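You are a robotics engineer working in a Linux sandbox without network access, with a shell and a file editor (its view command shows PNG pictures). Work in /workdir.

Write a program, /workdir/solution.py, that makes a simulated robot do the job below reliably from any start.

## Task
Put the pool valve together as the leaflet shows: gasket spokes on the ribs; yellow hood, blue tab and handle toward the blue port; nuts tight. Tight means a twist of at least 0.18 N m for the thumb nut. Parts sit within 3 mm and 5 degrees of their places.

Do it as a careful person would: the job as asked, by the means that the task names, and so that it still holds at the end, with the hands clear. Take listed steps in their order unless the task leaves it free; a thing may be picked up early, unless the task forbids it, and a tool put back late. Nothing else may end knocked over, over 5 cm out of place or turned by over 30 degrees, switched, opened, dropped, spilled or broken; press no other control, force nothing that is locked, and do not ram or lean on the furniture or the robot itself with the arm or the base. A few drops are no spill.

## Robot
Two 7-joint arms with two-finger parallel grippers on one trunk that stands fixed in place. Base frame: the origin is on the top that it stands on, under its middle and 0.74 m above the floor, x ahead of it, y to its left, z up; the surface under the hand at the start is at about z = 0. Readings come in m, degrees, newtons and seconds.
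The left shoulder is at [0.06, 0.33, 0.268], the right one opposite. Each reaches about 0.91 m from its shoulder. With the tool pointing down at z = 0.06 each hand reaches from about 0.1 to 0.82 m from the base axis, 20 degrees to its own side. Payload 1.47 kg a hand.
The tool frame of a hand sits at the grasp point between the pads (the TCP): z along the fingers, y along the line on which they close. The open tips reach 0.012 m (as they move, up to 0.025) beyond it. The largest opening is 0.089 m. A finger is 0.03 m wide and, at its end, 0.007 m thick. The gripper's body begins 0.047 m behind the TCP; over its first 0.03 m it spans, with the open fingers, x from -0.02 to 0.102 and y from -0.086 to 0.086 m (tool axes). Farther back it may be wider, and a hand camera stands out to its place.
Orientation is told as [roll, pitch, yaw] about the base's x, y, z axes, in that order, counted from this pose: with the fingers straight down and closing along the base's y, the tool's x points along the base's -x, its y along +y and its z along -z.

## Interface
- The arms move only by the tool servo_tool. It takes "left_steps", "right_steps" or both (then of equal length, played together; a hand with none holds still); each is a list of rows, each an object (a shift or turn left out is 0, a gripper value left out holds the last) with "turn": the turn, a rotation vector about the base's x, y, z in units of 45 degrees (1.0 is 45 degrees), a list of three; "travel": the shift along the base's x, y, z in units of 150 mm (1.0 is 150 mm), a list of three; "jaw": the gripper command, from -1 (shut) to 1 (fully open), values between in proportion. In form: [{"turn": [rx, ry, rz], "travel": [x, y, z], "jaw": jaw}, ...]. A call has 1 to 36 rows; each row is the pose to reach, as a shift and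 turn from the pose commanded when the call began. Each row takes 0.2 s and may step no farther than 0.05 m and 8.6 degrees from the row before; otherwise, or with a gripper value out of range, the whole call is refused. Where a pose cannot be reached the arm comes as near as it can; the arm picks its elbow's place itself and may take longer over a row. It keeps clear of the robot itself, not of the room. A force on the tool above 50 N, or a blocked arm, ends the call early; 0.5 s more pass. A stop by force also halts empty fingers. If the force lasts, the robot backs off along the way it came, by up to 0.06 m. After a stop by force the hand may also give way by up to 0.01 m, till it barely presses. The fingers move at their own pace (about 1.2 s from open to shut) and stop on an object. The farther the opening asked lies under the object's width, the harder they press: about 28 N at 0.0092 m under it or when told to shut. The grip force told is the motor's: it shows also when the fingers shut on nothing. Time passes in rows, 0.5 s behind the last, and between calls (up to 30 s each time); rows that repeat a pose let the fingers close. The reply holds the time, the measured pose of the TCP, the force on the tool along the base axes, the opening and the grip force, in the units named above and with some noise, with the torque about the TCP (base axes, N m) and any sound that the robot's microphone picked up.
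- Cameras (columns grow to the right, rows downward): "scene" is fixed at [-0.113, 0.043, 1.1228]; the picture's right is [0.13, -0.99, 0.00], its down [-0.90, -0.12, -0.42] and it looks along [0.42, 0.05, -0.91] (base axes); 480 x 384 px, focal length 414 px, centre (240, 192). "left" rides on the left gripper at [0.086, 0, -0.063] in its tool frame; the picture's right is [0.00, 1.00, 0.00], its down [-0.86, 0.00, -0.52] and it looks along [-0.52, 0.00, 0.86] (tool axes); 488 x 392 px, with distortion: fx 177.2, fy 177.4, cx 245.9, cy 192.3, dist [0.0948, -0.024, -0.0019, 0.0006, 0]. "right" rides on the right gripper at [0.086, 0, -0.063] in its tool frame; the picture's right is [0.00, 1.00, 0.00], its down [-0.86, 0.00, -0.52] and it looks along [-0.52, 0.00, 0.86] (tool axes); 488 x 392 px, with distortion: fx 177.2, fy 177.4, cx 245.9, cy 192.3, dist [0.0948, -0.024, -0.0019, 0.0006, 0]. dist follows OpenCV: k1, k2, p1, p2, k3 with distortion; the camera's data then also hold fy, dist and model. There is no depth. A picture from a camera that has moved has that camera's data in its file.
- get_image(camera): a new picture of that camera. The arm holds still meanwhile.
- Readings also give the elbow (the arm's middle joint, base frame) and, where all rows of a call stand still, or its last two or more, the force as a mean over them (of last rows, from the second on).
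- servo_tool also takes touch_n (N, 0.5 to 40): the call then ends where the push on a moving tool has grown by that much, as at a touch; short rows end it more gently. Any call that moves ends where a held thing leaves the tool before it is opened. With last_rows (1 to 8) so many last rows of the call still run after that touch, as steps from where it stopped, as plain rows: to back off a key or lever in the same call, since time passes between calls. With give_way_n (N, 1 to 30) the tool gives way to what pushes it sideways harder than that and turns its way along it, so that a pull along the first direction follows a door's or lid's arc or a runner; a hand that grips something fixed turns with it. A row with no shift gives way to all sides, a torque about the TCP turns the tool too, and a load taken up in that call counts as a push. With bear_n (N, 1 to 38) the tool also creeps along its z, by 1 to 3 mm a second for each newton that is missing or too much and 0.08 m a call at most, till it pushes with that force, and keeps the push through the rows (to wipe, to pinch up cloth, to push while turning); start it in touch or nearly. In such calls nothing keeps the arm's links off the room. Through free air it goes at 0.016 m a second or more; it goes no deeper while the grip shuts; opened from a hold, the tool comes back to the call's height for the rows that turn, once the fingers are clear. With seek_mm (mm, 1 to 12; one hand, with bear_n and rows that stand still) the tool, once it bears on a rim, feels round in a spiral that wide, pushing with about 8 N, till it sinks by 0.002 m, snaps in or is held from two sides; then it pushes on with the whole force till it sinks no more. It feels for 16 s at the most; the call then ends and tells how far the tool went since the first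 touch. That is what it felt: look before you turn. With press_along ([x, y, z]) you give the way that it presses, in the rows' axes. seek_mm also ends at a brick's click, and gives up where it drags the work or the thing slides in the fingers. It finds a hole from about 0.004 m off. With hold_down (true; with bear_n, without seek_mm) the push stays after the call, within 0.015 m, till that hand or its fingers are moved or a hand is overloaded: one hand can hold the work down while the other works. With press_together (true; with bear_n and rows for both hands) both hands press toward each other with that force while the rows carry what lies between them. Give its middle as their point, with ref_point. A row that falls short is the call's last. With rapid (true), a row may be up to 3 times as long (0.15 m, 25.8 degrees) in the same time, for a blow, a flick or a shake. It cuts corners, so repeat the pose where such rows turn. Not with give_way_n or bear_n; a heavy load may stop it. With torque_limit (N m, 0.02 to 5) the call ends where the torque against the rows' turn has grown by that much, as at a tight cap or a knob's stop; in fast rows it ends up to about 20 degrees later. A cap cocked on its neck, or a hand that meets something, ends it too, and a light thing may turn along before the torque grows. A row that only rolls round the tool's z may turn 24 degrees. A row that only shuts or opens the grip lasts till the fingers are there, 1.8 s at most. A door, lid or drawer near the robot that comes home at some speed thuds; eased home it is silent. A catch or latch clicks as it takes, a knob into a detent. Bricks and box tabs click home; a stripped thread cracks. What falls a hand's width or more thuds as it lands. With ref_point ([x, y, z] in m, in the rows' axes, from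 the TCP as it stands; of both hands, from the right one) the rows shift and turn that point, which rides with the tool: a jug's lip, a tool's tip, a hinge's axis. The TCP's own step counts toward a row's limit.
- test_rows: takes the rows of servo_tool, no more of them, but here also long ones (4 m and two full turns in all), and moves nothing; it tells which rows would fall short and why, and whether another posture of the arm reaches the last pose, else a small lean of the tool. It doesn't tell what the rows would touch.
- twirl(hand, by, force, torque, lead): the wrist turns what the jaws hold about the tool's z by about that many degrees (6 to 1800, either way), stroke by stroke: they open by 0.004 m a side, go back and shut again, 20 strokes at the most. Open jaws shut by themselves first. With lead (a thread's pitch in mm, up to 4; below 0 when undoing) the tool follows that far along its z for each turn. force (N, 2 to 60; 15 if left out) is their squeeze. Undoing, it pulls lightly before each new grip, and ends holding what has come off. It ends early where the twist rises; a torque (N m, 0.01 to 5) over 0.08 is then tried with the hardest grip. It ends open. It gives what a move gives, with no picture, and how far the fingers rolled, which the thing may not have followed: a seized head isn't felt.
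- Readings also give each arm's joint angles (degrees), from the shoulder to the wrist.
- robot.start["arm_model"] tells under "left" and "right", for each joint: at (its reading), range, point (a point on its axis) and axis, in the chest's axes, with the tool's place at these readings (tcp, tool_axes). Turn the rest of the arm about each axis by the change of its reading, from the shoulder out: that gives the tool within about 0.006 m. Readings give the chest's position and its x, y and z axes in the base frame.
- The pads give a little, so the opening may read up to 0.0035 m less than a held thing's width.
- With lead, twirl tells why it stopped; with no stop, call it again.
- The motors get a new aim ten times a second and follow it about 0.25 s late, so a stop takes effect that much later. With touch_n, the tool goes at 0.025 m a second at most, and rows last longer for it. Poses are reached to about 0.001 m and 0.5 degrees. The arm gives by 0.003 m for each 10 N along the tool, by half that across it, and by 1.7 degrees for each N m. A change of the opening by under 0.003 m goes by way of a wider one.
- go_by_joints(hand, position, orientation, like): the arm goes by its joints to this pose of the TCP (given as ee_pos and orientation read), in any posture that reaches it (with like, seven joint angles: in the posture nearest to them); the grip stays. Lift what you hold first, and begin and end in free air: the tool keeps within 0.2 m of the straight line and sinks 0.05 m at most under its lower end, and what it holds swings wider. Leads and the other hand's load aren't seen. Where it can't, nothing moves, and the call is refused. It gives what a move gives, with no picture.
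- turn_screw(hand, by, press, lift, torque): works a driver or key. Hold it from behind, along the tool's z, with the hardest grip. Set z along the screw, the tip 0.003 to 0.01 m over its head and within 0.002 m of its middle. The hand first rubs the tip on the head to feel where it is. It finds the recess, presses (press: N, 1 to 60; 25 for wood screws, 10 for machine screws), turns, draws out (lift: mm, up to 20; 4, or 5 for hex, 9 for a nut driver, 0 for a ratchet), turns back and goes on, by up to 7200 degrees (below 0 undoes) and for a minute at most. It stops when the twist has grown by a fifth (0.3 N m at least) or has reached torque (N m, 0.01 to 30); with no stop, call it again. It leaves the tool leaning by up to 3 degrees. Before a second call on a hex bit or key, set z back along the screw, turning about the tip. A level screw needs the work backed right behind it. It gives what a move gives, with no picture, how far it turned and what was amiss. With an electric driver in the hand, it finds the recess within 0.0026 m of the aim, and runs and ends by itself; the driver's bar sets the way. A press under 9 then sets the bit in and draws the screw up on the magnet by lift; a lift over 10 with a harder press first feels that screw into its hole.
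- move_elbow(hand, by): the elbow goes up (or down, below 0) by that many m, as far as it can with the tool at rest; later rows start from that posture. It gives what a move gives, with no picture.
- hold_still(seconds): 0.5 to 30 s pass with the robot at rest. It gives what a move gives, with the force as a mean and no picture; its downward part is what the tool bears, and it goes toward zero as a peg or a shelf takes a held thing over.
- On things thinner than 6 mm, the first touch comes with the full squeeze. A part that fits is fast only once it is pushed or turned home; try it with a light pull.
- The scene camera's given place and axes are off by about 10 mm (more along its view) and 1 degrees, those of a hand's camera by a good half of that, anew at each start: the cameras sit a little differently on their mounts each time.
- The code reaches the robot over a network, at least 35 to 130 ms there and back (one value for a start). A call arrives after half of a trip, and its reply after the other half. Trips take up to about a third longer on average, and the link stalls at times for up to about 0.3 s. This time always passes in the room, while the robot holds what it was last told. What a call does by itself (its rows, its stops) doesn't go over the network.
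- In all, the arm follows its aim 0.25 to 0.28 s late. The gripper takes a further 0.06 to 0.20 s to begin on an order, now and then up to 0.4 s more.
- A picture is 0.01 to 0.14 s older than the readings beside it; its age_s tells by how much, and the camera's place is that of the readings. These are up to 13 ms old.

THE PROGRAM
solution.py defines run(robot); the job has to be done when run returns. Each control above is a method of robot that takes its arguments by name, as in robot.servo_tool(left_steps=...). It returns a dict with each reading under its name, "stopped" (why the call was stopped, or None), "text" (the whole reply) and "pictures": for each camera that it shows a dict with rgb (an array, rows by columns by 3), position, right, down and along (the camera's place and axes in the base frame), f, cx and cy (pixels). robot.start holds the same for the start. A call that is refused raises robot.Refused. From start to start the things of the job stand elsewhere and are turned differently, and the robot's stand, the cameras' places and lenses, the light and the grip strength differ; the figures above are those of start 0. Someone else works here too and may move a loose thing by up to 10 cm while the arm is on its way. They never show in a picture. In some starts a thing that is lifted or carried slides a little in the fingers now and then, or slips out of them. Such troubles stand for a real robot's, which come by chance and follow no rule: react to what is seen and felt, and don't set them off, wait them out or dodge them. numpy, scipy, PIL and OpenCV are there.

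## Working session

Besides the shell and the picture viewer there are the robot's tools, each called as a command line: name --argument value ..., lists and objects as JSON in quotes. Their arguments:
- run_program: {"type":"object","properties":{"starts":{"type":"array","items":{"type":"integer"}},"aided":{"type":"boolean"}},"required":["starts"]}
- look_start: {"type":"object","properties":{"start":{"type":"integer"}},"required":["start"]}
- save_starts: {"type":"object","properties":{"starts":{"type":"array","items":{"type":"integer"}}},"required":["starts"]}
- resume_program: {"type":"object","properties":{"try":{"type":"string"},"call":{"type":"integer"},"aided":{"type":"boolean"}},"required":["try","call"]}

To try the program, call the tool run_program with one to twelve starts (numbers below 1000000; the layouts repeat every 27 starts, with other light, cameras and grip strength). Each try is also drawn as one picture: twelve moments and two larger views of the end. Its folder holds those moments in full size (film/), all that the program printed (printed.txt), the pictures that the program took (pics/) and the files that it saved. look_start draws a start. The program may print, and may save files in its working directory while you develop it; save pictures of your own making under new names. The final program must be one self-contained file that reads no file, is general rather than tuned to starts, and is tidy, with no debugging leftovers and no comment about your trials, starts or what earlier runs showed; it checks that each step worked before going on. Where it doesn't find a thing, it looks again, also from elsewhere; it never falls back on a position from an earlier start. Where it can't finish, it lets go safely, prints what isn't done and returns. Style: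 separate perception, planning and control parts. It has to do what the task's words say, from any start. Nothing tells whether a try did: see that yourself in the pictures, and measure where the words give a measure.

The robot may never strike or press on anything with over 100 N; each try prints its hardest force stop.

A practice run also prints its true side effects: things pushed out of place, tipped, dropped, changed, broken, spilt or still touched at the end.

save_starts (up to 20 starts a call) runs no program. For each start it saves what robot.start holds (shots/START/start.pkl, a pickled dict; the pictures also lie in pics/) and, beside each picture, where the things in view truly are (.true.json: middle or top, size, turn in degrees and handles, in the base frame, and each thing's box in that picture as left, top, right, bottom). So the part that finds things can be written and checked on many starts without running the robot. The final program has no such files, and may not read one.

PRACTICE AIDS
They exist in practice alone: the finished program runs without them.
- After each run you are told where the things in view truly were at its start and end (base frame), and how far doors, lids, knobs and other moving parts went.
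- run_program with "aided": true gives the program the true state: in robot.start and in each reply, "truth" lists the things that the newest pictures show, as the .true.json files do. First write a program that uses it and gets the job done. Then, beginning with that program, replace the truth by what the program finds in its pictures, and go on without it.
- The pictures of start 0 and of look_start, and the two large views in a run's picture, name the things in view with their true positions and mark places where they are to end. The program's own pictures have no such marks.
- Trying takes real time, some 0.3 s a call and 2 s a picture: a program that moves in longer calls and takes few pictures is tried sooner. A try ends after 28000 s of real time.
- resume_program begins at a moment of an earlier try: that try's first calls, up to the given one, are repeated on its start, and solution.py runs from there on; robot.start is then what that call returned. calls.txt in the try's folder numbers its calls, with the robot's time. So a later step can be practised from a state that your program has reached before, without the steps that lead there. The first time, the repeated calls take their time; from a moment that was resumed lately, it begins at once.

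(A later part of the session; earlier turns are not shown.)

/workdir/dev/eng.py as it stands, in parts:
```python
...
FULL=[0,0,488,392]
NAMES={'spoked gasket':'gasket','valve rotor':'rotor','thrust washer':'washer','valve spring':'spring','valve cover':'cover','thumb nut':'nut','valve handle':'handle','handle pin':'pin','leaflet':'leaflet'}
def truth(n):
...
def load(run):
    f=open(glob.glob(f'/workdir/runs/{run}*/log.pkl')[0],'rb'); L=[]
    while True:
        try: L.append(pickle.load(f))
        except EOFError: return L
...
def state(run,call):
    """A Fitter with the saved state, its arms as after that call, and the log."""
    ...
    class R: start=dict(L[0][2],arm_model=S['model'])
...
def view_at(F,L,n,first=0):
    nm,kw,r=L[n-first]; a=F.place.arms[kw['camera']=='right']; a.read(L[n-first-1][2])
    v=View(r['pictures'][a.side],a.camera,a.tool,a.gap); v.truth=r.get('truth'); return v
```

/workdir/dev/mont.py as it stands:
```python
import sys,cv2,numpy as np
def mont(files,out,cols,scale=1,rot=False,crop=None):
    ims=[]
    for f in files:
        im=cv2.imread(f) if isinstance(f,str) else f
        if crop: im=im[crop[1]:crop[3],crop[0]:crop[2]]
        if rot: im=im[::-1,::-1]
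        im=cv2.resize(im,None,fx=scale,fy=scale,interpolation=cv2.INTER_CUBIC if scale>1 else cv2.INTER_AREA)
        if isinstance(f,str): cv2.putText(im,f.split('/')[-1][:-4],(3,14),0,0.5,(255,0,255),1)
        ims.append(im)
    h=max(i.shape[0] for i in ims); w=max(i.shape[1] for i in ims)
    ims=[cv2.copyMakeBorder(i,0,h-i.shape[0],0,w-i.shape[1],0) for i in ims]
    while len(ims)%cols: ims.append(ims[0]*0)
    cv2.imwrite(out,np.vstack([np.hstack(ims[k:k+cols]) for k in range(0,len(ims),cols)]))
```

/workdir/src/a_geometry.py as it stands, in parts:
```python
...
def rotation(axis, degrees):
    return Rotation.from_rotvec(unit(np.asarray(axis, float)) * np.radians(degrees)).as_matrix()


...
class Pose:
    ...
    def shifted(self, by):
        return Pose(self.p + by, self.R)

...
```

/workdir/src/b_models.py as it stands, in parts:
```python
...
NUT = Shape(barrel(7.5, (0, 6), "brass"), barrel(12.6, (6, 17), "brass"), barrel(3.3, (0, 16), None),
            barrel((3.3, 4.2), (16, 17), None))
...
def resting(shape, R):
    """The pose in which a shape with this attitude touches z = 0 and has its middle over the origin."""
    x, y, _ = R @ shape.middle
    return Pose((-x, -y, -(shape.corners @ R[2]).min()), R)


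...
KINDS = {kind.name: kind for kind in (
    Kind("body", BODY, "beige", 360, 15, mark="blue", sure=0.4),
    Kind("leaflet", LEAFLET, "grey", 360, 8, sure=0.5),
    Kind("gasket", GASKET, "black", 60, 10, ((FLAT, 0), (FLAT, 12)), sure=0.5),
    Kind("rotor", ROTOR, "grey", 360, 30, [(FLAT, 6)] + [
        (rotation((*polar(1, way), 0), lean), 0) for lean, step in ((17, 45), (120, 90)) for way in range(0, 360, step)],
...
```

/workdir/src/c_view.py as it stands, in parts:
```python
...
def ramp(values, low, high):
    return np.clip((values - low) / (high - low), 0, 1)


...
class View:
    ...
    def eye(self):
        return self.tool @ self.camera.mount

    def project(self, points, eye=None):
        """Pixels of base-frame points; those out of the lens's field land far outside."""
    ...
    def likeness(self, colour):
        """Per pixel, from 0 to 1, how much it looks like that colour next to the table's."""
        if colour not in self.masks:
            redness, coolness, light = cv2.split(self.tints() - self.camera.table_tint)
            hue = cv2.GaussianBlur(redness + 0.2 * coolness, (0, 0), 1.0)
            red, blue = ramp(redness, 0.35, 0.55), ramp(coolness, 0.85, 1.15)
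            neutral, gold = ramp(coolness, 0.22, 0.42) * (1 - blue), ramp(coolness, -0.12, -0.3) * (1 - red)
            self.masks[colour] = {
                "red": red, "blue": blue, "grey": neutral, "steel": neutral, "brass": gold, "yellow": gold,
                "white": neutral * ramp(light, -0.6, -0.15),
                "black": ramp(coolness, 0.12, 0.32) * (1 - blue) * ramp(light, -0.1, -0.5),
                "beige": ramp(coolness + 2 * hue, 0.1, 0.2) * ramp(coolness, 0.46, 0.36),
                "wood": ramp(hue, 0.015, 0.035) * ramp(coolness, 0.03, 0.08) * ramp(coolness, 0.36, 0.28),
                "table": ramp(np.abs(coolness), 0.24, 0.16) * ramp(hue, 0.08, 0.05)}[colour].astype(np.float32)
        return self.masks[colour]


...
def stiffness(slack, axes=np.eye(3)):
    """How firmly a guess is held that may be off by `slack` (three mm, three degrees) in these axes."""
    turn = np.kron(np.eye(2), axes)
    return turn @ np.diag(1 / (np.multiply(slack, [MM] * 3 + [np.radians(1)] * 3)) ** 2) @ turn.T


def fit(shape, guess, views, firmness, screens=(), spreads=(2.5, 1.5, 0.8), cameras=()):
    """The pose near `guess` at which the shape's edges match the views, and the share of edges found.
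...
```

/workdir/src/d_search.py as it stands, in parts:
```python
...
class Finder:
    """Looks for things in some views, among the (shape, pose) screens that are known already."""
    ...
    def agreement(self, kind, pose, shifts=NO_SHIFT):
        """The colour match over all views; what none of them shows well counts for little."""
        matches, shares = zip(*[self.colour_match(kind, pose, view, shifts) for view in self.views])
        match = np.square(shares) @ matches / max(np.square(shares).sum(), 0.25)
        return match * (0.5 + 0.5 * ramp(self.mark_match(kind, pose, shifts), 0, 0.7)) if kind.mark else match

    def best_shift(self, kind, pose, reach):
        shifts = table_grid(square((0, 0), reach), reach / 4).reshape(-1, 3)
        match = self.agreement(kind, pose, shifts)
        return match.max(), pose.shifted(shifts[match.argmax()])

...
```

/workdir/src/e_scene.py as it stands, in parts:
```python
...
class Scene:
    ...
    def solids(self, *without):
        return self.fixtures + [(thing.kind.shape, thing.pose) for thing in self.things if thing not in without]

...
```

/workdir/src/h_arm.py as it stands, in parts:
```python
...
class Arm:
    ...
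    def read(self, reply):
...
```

View /workdir/runs/014_start0/film.png

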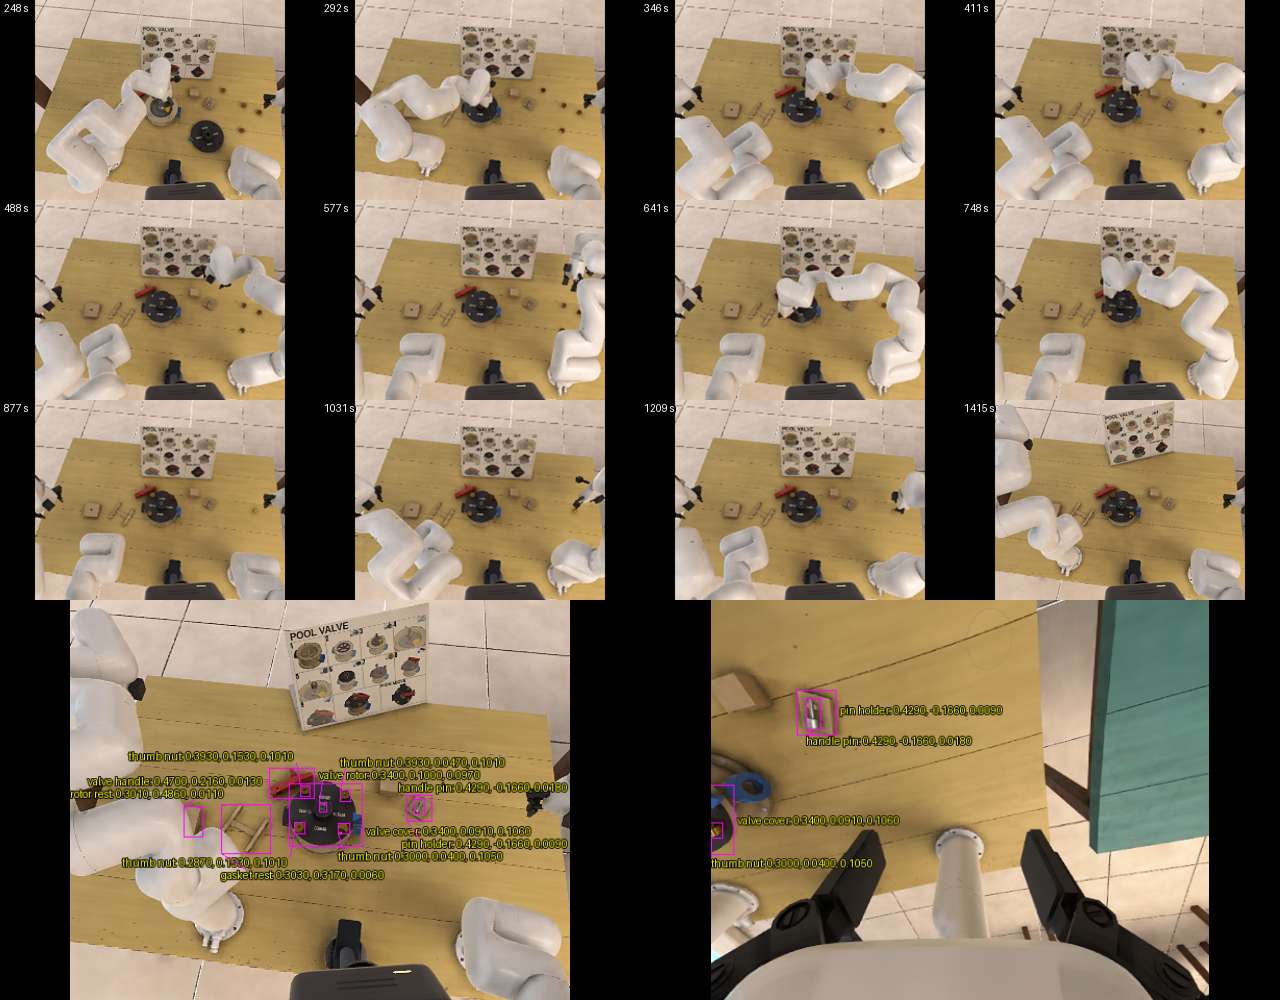

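```bash
cd /workdir && cat > dev/t11.py <<'E'
from eng import *
F,L=state('014',230)
ims=[]
for n,c in [(233,(0.291,-0.344,0.009)),(238,(0.291,-0.344,0.009)),(329,(0.291,-0.344,0.009)),(428,(0.409,-0.441,0.009)),(444,(0.414,-0.417,0.012)),(447,(0.414,-0.417,0.012)),(450,(0.414,-0.417,0.012)),(537,(0.414,-0.417,0.012)),(540,(0.414,-0.417,0.012)),(543,(0.414,-0.417,0.012))]:
    while L[n-178][0]!='get_image': n+=1
    v=view_at(F,L,n,178); q=v.project(np.array([c]))[0]; h=int(177*0.028/np.linalg.norm(v.eye.p-c))
    x,y=q.astype(int); im=v.image[y-h:y+h,x-h:x+h,::-1]; m=v.likeness('brass')[y-h:y+h,x-h:x+h]
    a=cv2.resize((255*(im/255)**0.8).astype(np.uint8),(300,300),interpolation=cv2.INTER_CUBIC)[::-1,::-1]
    b=cv2.resize((255*m).astype(np.uint8),(300,300))[::-1,::-1]
    ims.append(np.vstack([a,cv2.cvtColor(b,cv2.COLOR_GRAY2BGR)])); print(n,h)
cv2.imwrite('/tmp/a.png',np.vstack([np.hstack(ims[:5]),np.hstack(ims[5:])]))
E
python3 dev/t11.py
```

```text
233 25
238 17
329 25
428 25
444 17
447 18
450 25
538 25
541 27
552 25
```

View /tmp/a.png

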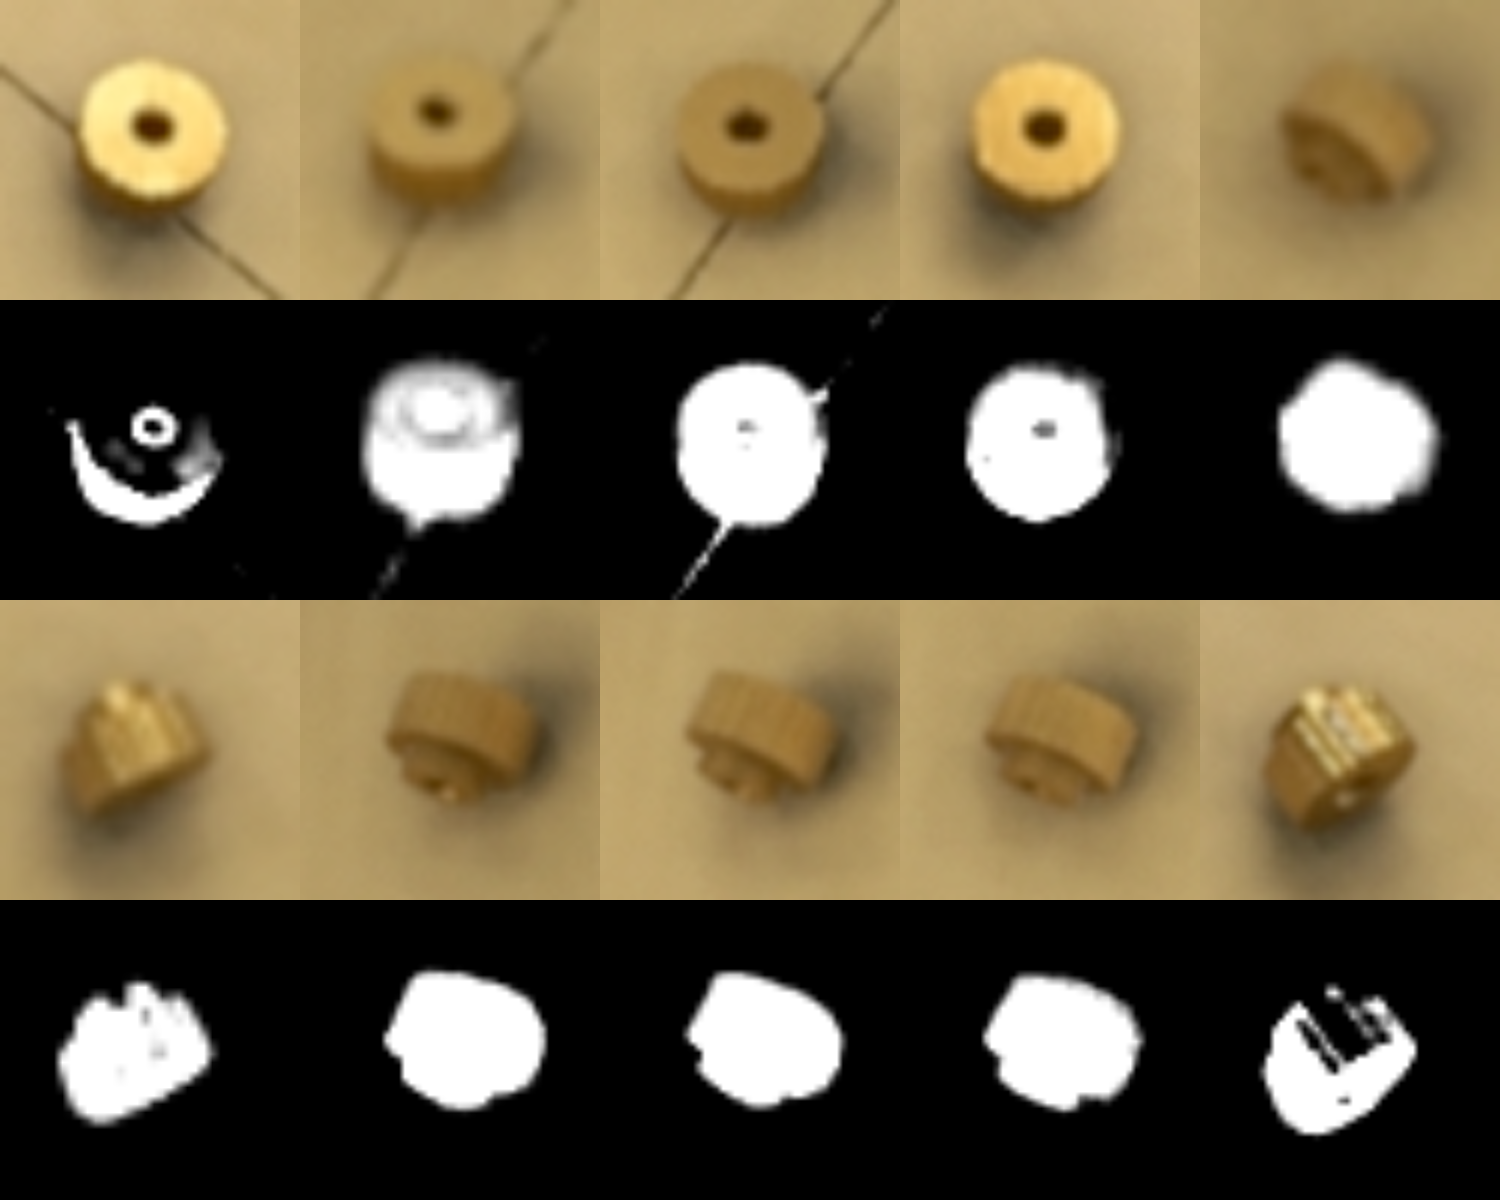

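```bash
cd /workdir && awk '$1>1030 && $1<1056 || $1>1236 && $1<1260' runs/014_start0/notes.txt | sed -E 's/ +/ /g' | cut -c1-260; cat > dev/t12.py <<'E'
from eng import *
L=load('014')
last=None
for i,(n,kw,r) in enumerate(L):
    if n=='get_image':
        T=r['truth']; T=T['things'] if isinstance(T,dict) else T
        for t in T:
            if t['name']=='leaflet' and (t['centre'],t['yaw'])!=last: last=(t['centre'],t['yaw']); print(i+178,r['clock'],last)
for n in (556,557,558,678,679,680):
    nm,kw,r=L[n-178]; print(n,nm,{k:v for k,v in kw.items() if 'steps' not in k},len(kw.get('right_steps',[])),r['right_ee_pos'],r['right_orientation'],r['right_contact_force'],r['right_joint angles'],r['right_elbow'],(r['stopped'] or '')[:90])
E
python3 dev/t12.py
```

```text
1030.6 travel right (424.2 -420.5 110.6 y33.3 t173.9) [0.0017 0.2127] [-19. -4. 4. 141. 3. 48. -51.] [-15. -3. -0. 141. 3. 48. -50.] None 
1031.7 picture 552 right 
1031.7 track nut 0.5162 (417.0 -417.0 -0.7 y12.6 t4.0) | err [ 1.3 1.5 -4.3] true y-23 t90
1035.2 travel right (403.2 -393.8 98.7 y-43.9 t163.6) [0.0001 0.3035] [-30. -17. 26. 161. -13. 25. 51.] [-10. -15. 3. 160. -27. 28. 61.] None 
1036.3 picture 555 right 
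1036.3 track nut 0.5068 (417.5 -428.1 14.3 y176.2 t87.9) | err [ 2.1 -1.6 2.6] true y-23 t90
1036.3 close nut 0.598 (413.4 -426.5 10.5 y161.0 t89.5) | err [ 0.2 -0.5 -1.4] true y-23 t90
1047.3 call 557 servo_tool stopped in row 10 (right hand): the force on the tool passed its limit at 50 N (the readings are from after the stop); the commanded pose is now the measured one [] 
1048.2 call 558 servo_tool stopped in row 1 (right hand): the force on the tool changed by as much as was asked; the commanded pose now lies on the row's line, as far along as the tool got [] 
1048.2 at grip [36.57 36.92 36.97] stopped in row 1 (right hand): the force on the tool changed by as much as was asked; the commanded pose now lies on the row's line, as far along as the tool got 
1051.3 SETBACK the fingers missed the nut 
1054.6 SETBACK there is no way to take the nut as it seems to lie 
1236.7 call 668 servo_tool stopped in row 1 (right hand): it sank and bears again, or is held from two sides; the commanded pose is now the measured one [] 
1236.7 insert [ 4.2 -3.75 -4.12] [ 4.29 13. -0.48] [ 0.78 -0.85 5.49] stopped in row 1 (right hand): it sank and bears again, or is held from two sides; the commanded pose is now the measured one 
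1236.7 insert [ 4.2 -3.75 -4.12] [ 4.29 13. -0.48] [ 0.78 -0.85 5.49] stopped in row 1 (right hand): it sank and bears again, or is held from two sides; the commanded pose is now the measured one 
1242.4 travel right (287.1 46.9 162.5 y60.0 t180.0) [0.0018 0.2828] [ 68. -1. -10. 129. -0. 52. -1.] [ 59. -1. -0. 129. 0. 52. -1.] None 
1244.3 call 672 servo_tool stopped in row 1 (right hand): the force on the tool changed by as much as was asked; the commanded pose now lies on the row's line, as far along as the tool got [] 
1244.3 SETBACK the fingers met something beside a nut 
1247.1 choose nut (291.3 43.2 94.9 y74.5 t13.7) to_seat 1.068 right (292.5 42.4 128.0 y164.5 t178.5) | err [ 3.2 -2.5 -17.9] true y116 t113
1249.1 travel right (290.5 41.9 207.9 y84.5 t178.5) [0.0005 0.0784] [ 67. -5. -8. 127. -2. 58. -24.] [ 59. -6. 0. 127. -1. 58. -25.] None 
1250.2 picture 677 right 
1250.2 track nut 0.5598 (297.4 36.9 107.5 y8.3 t173.7) | err [-2.3 -4. -5.9] true y72 t90
1255.8 call 679 servo_tool stopped in row 3 (right hand): the arm was blocked; the commanded pose is now the measured one [] 
1255.8 travel right (301.7 51.1 5.5 y90.4 t9.5) [ 0.44 102.65] [ 52. 93. -36. 36. -62. 102. 13.] [ 41. 118. -38. -3. -155. 141. 25.] stopped in row 3 (right hand): the arm was blocked; the commanded pose is now the measured one 
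1255.8 SETBACK the right arm did not get to its pose 
1258.3 SETBACK there is no way to take the nut as it seems to lie Traceback (most recent call last):
  File "/workdir/dev/t12.py", line 8, in <module>
    if t['name']=='leaflet' and (t['centre'],t['yaw'])!=last: last=(t['centre'],t['yaw']); print(i+178,r['clock'],last)
                                                                                                       ~^^^^^^^^^
KeyError: 'clock'
```

```bash
cd /workdir && sed -i "s/print(i+178,r\['clock'\],last)/print(i+178,L[i-1][2]['clock'],last)/" dev/t12.py && python3 dev/t12.py | cut -c1-250
```

```text
182 304.3 ([0.676, 0.046, 0.133], -86.0)
572 1074.8 ([0.682, 0.05, 0.133], -84.0)
705 1311.3 ([0.817, 0.047, 0.133], -67.0)
556 servo_tool {} 36 [0.4415, -0.361, 0.0493] [-20.8, -56.9, -119.1] [-0.3, -2.1, 2.4] [-11.7, 46.5, 27.0, 95.7, -35.2, 103.6, -19.0] [0.3042, -0.3562, 0.4328] 
557 servo_tool {} 16 [0.4632, -0.3552, 0.0498] [-43.3, -50.2, -85.6] [-2.2, 2.4, -2.4] [-9.1, 51.0, 28.9, 90.3, -41.4, 108.4, -38.3] [0.3139, -0.3462, 0.4167] stopped in row 10 (right hand): the force on the tool passed its limit at 50 N (the readin
558 servo_tool {'touch_n': 4} 5 [0.4649, -0.3604, 0.0523] [-44.5, -51.7, -83.9] [0.1, -0.4, 0.1] [-8.3, 51.4, 28.2, 89.6, -42.4, 109.6, -38.7] [0.3211, -0.3446, 0.4142] stopped in row 1 (right hand): the force on the tool changed by as much as was as
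678 servo_tool {} 23 [0.6997, -0.1258, 0.103] [105.7, -20.8, -160.7] [0.9, -0.4, -0.6] [46.1, 101.7, -42.9, 19.6, -53.1, 101.9, 2.1] [0.2803, -0.1539, 0.1739] 
679 servo_tool {} 9 [0.6881, -0.1142, 0.1221] [109.9, -15.7, -159.7] [0.0, -1.8, -0.6] [52.0, 93.4, -36.2, 36.0, -61.8, 101.6, 13.0] [0.2626, -0.1213, 0.2072] stopped in row 3 (right hand): the arm was blocked; the commanded pose is now the measured
680 servo_tool {} 1 [0.6883, -0.1152, 0.1231] [110.0, -15.7, -159.8] [0.4, 0.5, -1.0] [51.9, 93.5, -36.3, 36.0, -61.8, 101.6, 12.9] [0.2631, -0.1178, 0.2085] 
```

```bash
cd /workdir && python3 - <<'E'
def sub(f,a,b):
    s=open(f).read(); assert a in s,(f,a); open(f,'w').write(s.replace(a,b))
sub('src/c_view.py','''            self.masks[colour] = {
                "red": red, "blue": blue, "grey": neutral, "steel": neutral, "brass": gold, "yellow": gold,''','''            glare = ramp(light - cv2.blur(light, (61, 61)), 0.22, 0.35) * ramp(light, 0.1, 0.25) * ramp(coolness, 0.4, 0.25)
            self.masks[colour] = {
                "red": red, "blue": blue, "grey": neutral, "steel": neutral, "brass": np.maximum(gold, glare), "yellow": gold,''')
E
cat > dev/t13.py <<'E'
from eng import *
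F,L=state('014',230)
def V(n):
    while L[n-178][0]!='get_image': n+=1
    return view_at(F,L,n,178)
def tr(v,c):
    T=v.truth; T=T['things'] if isinstance(T,dict) else T
    return min((t for t in T if t['name']=='thumb nut'),key=lambda t:np.linalg.norm(np.subtract(t['centre'],c)))
k=KINDS['nut']
def classes(views,c,floor=0):
    f=Finder(views,[(s,p) for s,p in F.scene.solids() if s is not NUT],F.scene.table); out=[]
    for lean in (0,180,90,50):
        G=[f.best_shift(k,resting(NUT,rotation(Z,y)@rotation(X,lean)).shifted(np.array([c[0]+0.002,c[1]-0.001,floor])),0.008) for y in range(0,360 if lean%180 else 1,20)]
        G.sort(key=lambda g:-g[0]); R=[]
        for m,p in G[:4]:
            p2,s=fit(NUT,p,views,stiffness((5,5,0.7,1,1,12)),f.screens,(2.5,1.5,0.8))
            a=f.agreement(k,p2)[0]; R.append((a*s,a,s,p2))
        b=max(R,key=lambda r:r[0]); out.append('%3d: a%.2f s%.2f d%.0f y%4.0f'%(lean,b[1],b[2],1e3*np.linalg.norm(b[3](NUT.middle)-c),b[3].yaw))
    return ' | '.join(out)
for ns,c in [((233,),(0.291,-0.344,0.009)),((238,241),(0.291,-0.344,0.009)),((329,),(0.291,-0.344,0.009)),((329,332),(0.291,-0.344,0.009)),((428,),(0.409,-0.441,0.009)),((428,431),(0.409,-0.441,0.009)),
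   ((444,447),(0.414,-0.417,0.012)),((450,),(0.414,-0.417,0.012)),((456,459),(0.414,-0.417,0.012)),((538,),(0.414,-0.417,0.012)),((538,541),(0.414,-0.417,0.012)),((552,),(0.414,-0.417,0.012)),((552,555),(0.414,-0.417,0.012)),((677,),(0.3,0.04,0.105)),((684,687),(0.3,0.04,0.105))]:
    vs=[V(n) for n in ns]; t=tr(vs[0],c); t0=time.time()
    print(ns,t['tilt'],classes(vs,np.array(t['centre']),0.093*(c[2]>0.05)),'%.1fs'%(time.time()-t0))
E
OPENBLAS_NUM_THREADS=1 python3 dev/t13.py
```

```text
(233,) 0   0: a0.74 s0.54 d1 y   1 | 180: a0.65 s0.23 d4 y   2 |  90: a0.71 s0.26 d6 y -68 |  50: a0.51 s0.47 d6 y 124 0.3s
(238, 241) 0   0: a0.64 s0.51 d1 y   3 | 180: a0.58 s0.24 d1 y  -4 |  90: a0.57 s0.29 d4 y 140 |  50: a0.65 s0.25 d1 y  69 0.4s
(329,) 0   0: a0.81 s0.52 d1 y   3 | 180: a0.74 s0.17 d4 y  -1 |  90: a0.78 s0.26 d6 y-144 |  50: a0.82 s0.21 d3 y -20 0.2s
(329, 332) 0   0: a0.81 s0.50 d1 y  -7 | 180: a0.80 s0.19 d3 y   0 |  90: a0.77 s0.24 d5 y-115 |  50: a0.78 s0.21 d2 y  99 0.5s
(428,) 0   0: a0.79 s0.55 d1 y  -1 | 180: a0.77 s0.26 d1 y  -2 |  90: a0.74 s0.23 d5 y -43 |  50: a0.79 s0.25 d2 y 142 0.2s
(428, 431) 0   0: a0.81 s0.52 d1 y   6 | 180: a0.74 s0.18 d1 y   3 |  90: a0.70 s0.22 d4 y-102 |  50: a0.76 s0.20 d3 y  57 0.4s
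(444, 447) 90   0: a0.70 s0.27 d5 y  -1 | 180: a0.73 s0.23 d3 y  -3 |  90: a0.78 s0.36 d1 y 153 |  50: a0.78 s0.28 d4 y  -7 0.5s
(450,) 90   0: a0.83 s0.17 d4 y  -0 | 180: a0.78 s0.25 d8 y  -1 |  90: a0.82 s0.34 d1 y 157 |  50: a0.83 s0.26 d2 y 121 0.2s
(456, 459) 90   0: a0.71 s0.31 d5 y   1 | 180: a0.69 s0.21 d3 y  -1 |  90: a0.74 s0.36 d1 y 153 |  50: a0.75 s0.35 d4 y  67 0.4s
(538,) 90   0: a0.72 s0.19 d5 y   0 | 180: a0.78 s0.22 d8 y   0 |  90: a0.83 s0.35 d1 y 156 |  50: a0.78 s0.24 d3 y -33 0.2s
(538, 541) 90   0: a0.80 s0.19 d5 y   1 | 180: a0.75 s0.17 d5 y   6 |  90: a0.83 s0.35 d1 y 157 |  50: a0.78 s0.22 d3 y  60 0.4s
(552,) 90   0: a0.60 s0.31 d5 y  -1 | 180: a0.61 s0.28 d5 y  -2 |  90: a0.65 s0.41 d1 y 158 |  50: a0.60 s0.32 d4 y  30 0.2s
(552, 555) 90   0: a0.64 s0.26 d5 y   0 | 180: a0.65 s0.22 d3 y  -3 |  90: a0.73 s0.42 d0 y 158 |  50: a0.67 s0.27 d4 y  61 0.4s
(677,) 90   0: a0.66 s0.18 d5 y   5 | 180: a0.72 s0.27 d6 y   0 |  90: a0.82 s0.40 d0 y-109 |  50: a0.71 s0.28 d1 y   5 0.4s
(684, 687) 90   0: a0.66 s0.36 d5 y   0 | 180: a0.69 s0.39 d6 y   8 |  90: a0.77 s0.70 d2 y-108 |  50: a0.74 s0.37 d3 y-152 0.7s
```

```bash
cd /workdir && cat > dev/t12.py <<'E'
from eng import *
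L=load('014')
for n in range(437,442):
    nm,kw,r=L[n-178]; print(n,nm,len(kw.get('right_steps',[])),r['clock'],r['right_ee_pos'],r['right_finger_gap'],r['right_gripper_force'],r['stopped'],[l for l in r['text'].split('\n') if not l.startswith(('left','right','chest','clock'))],[k for k in r if not k.startswith(('left','right','chest'))])
E
python3 dev/t12.py | cut -c1-400
```

```text
437 servo_tool 1 837.4 [0.4098, -0.4407, 0.0292] 0.0411 0.1 None [] ['stopped', 'text', 'clock', 'truth', 'pictures']
438 servo_tool 1 838.8 [0.4098, -0.4407, 0.0292] 0.0242 28.1 None [] ['stopped', 'text', 'clock', 'truth', 'pictures']
439 servo_tool 5 840.5 [0.4096, -0.4401, 0.0883] 0.0103 1.5 None [] ['stopped', 'text', 'clock', 'truth', 'pictures']
440 servo_tool 1 841.7 [0.4097, -0.4402, 0.0882] 0.0201 0.1 None [] ['stopped', 'text', 'clock', 'truth', 'pictures']
441 servo_tool 7 843.7 [0.41, -0.4404, 0.2] 0.0201 0.0 None [] ['stopped', 'text', 'clock', 'truth', 'pictures']
```

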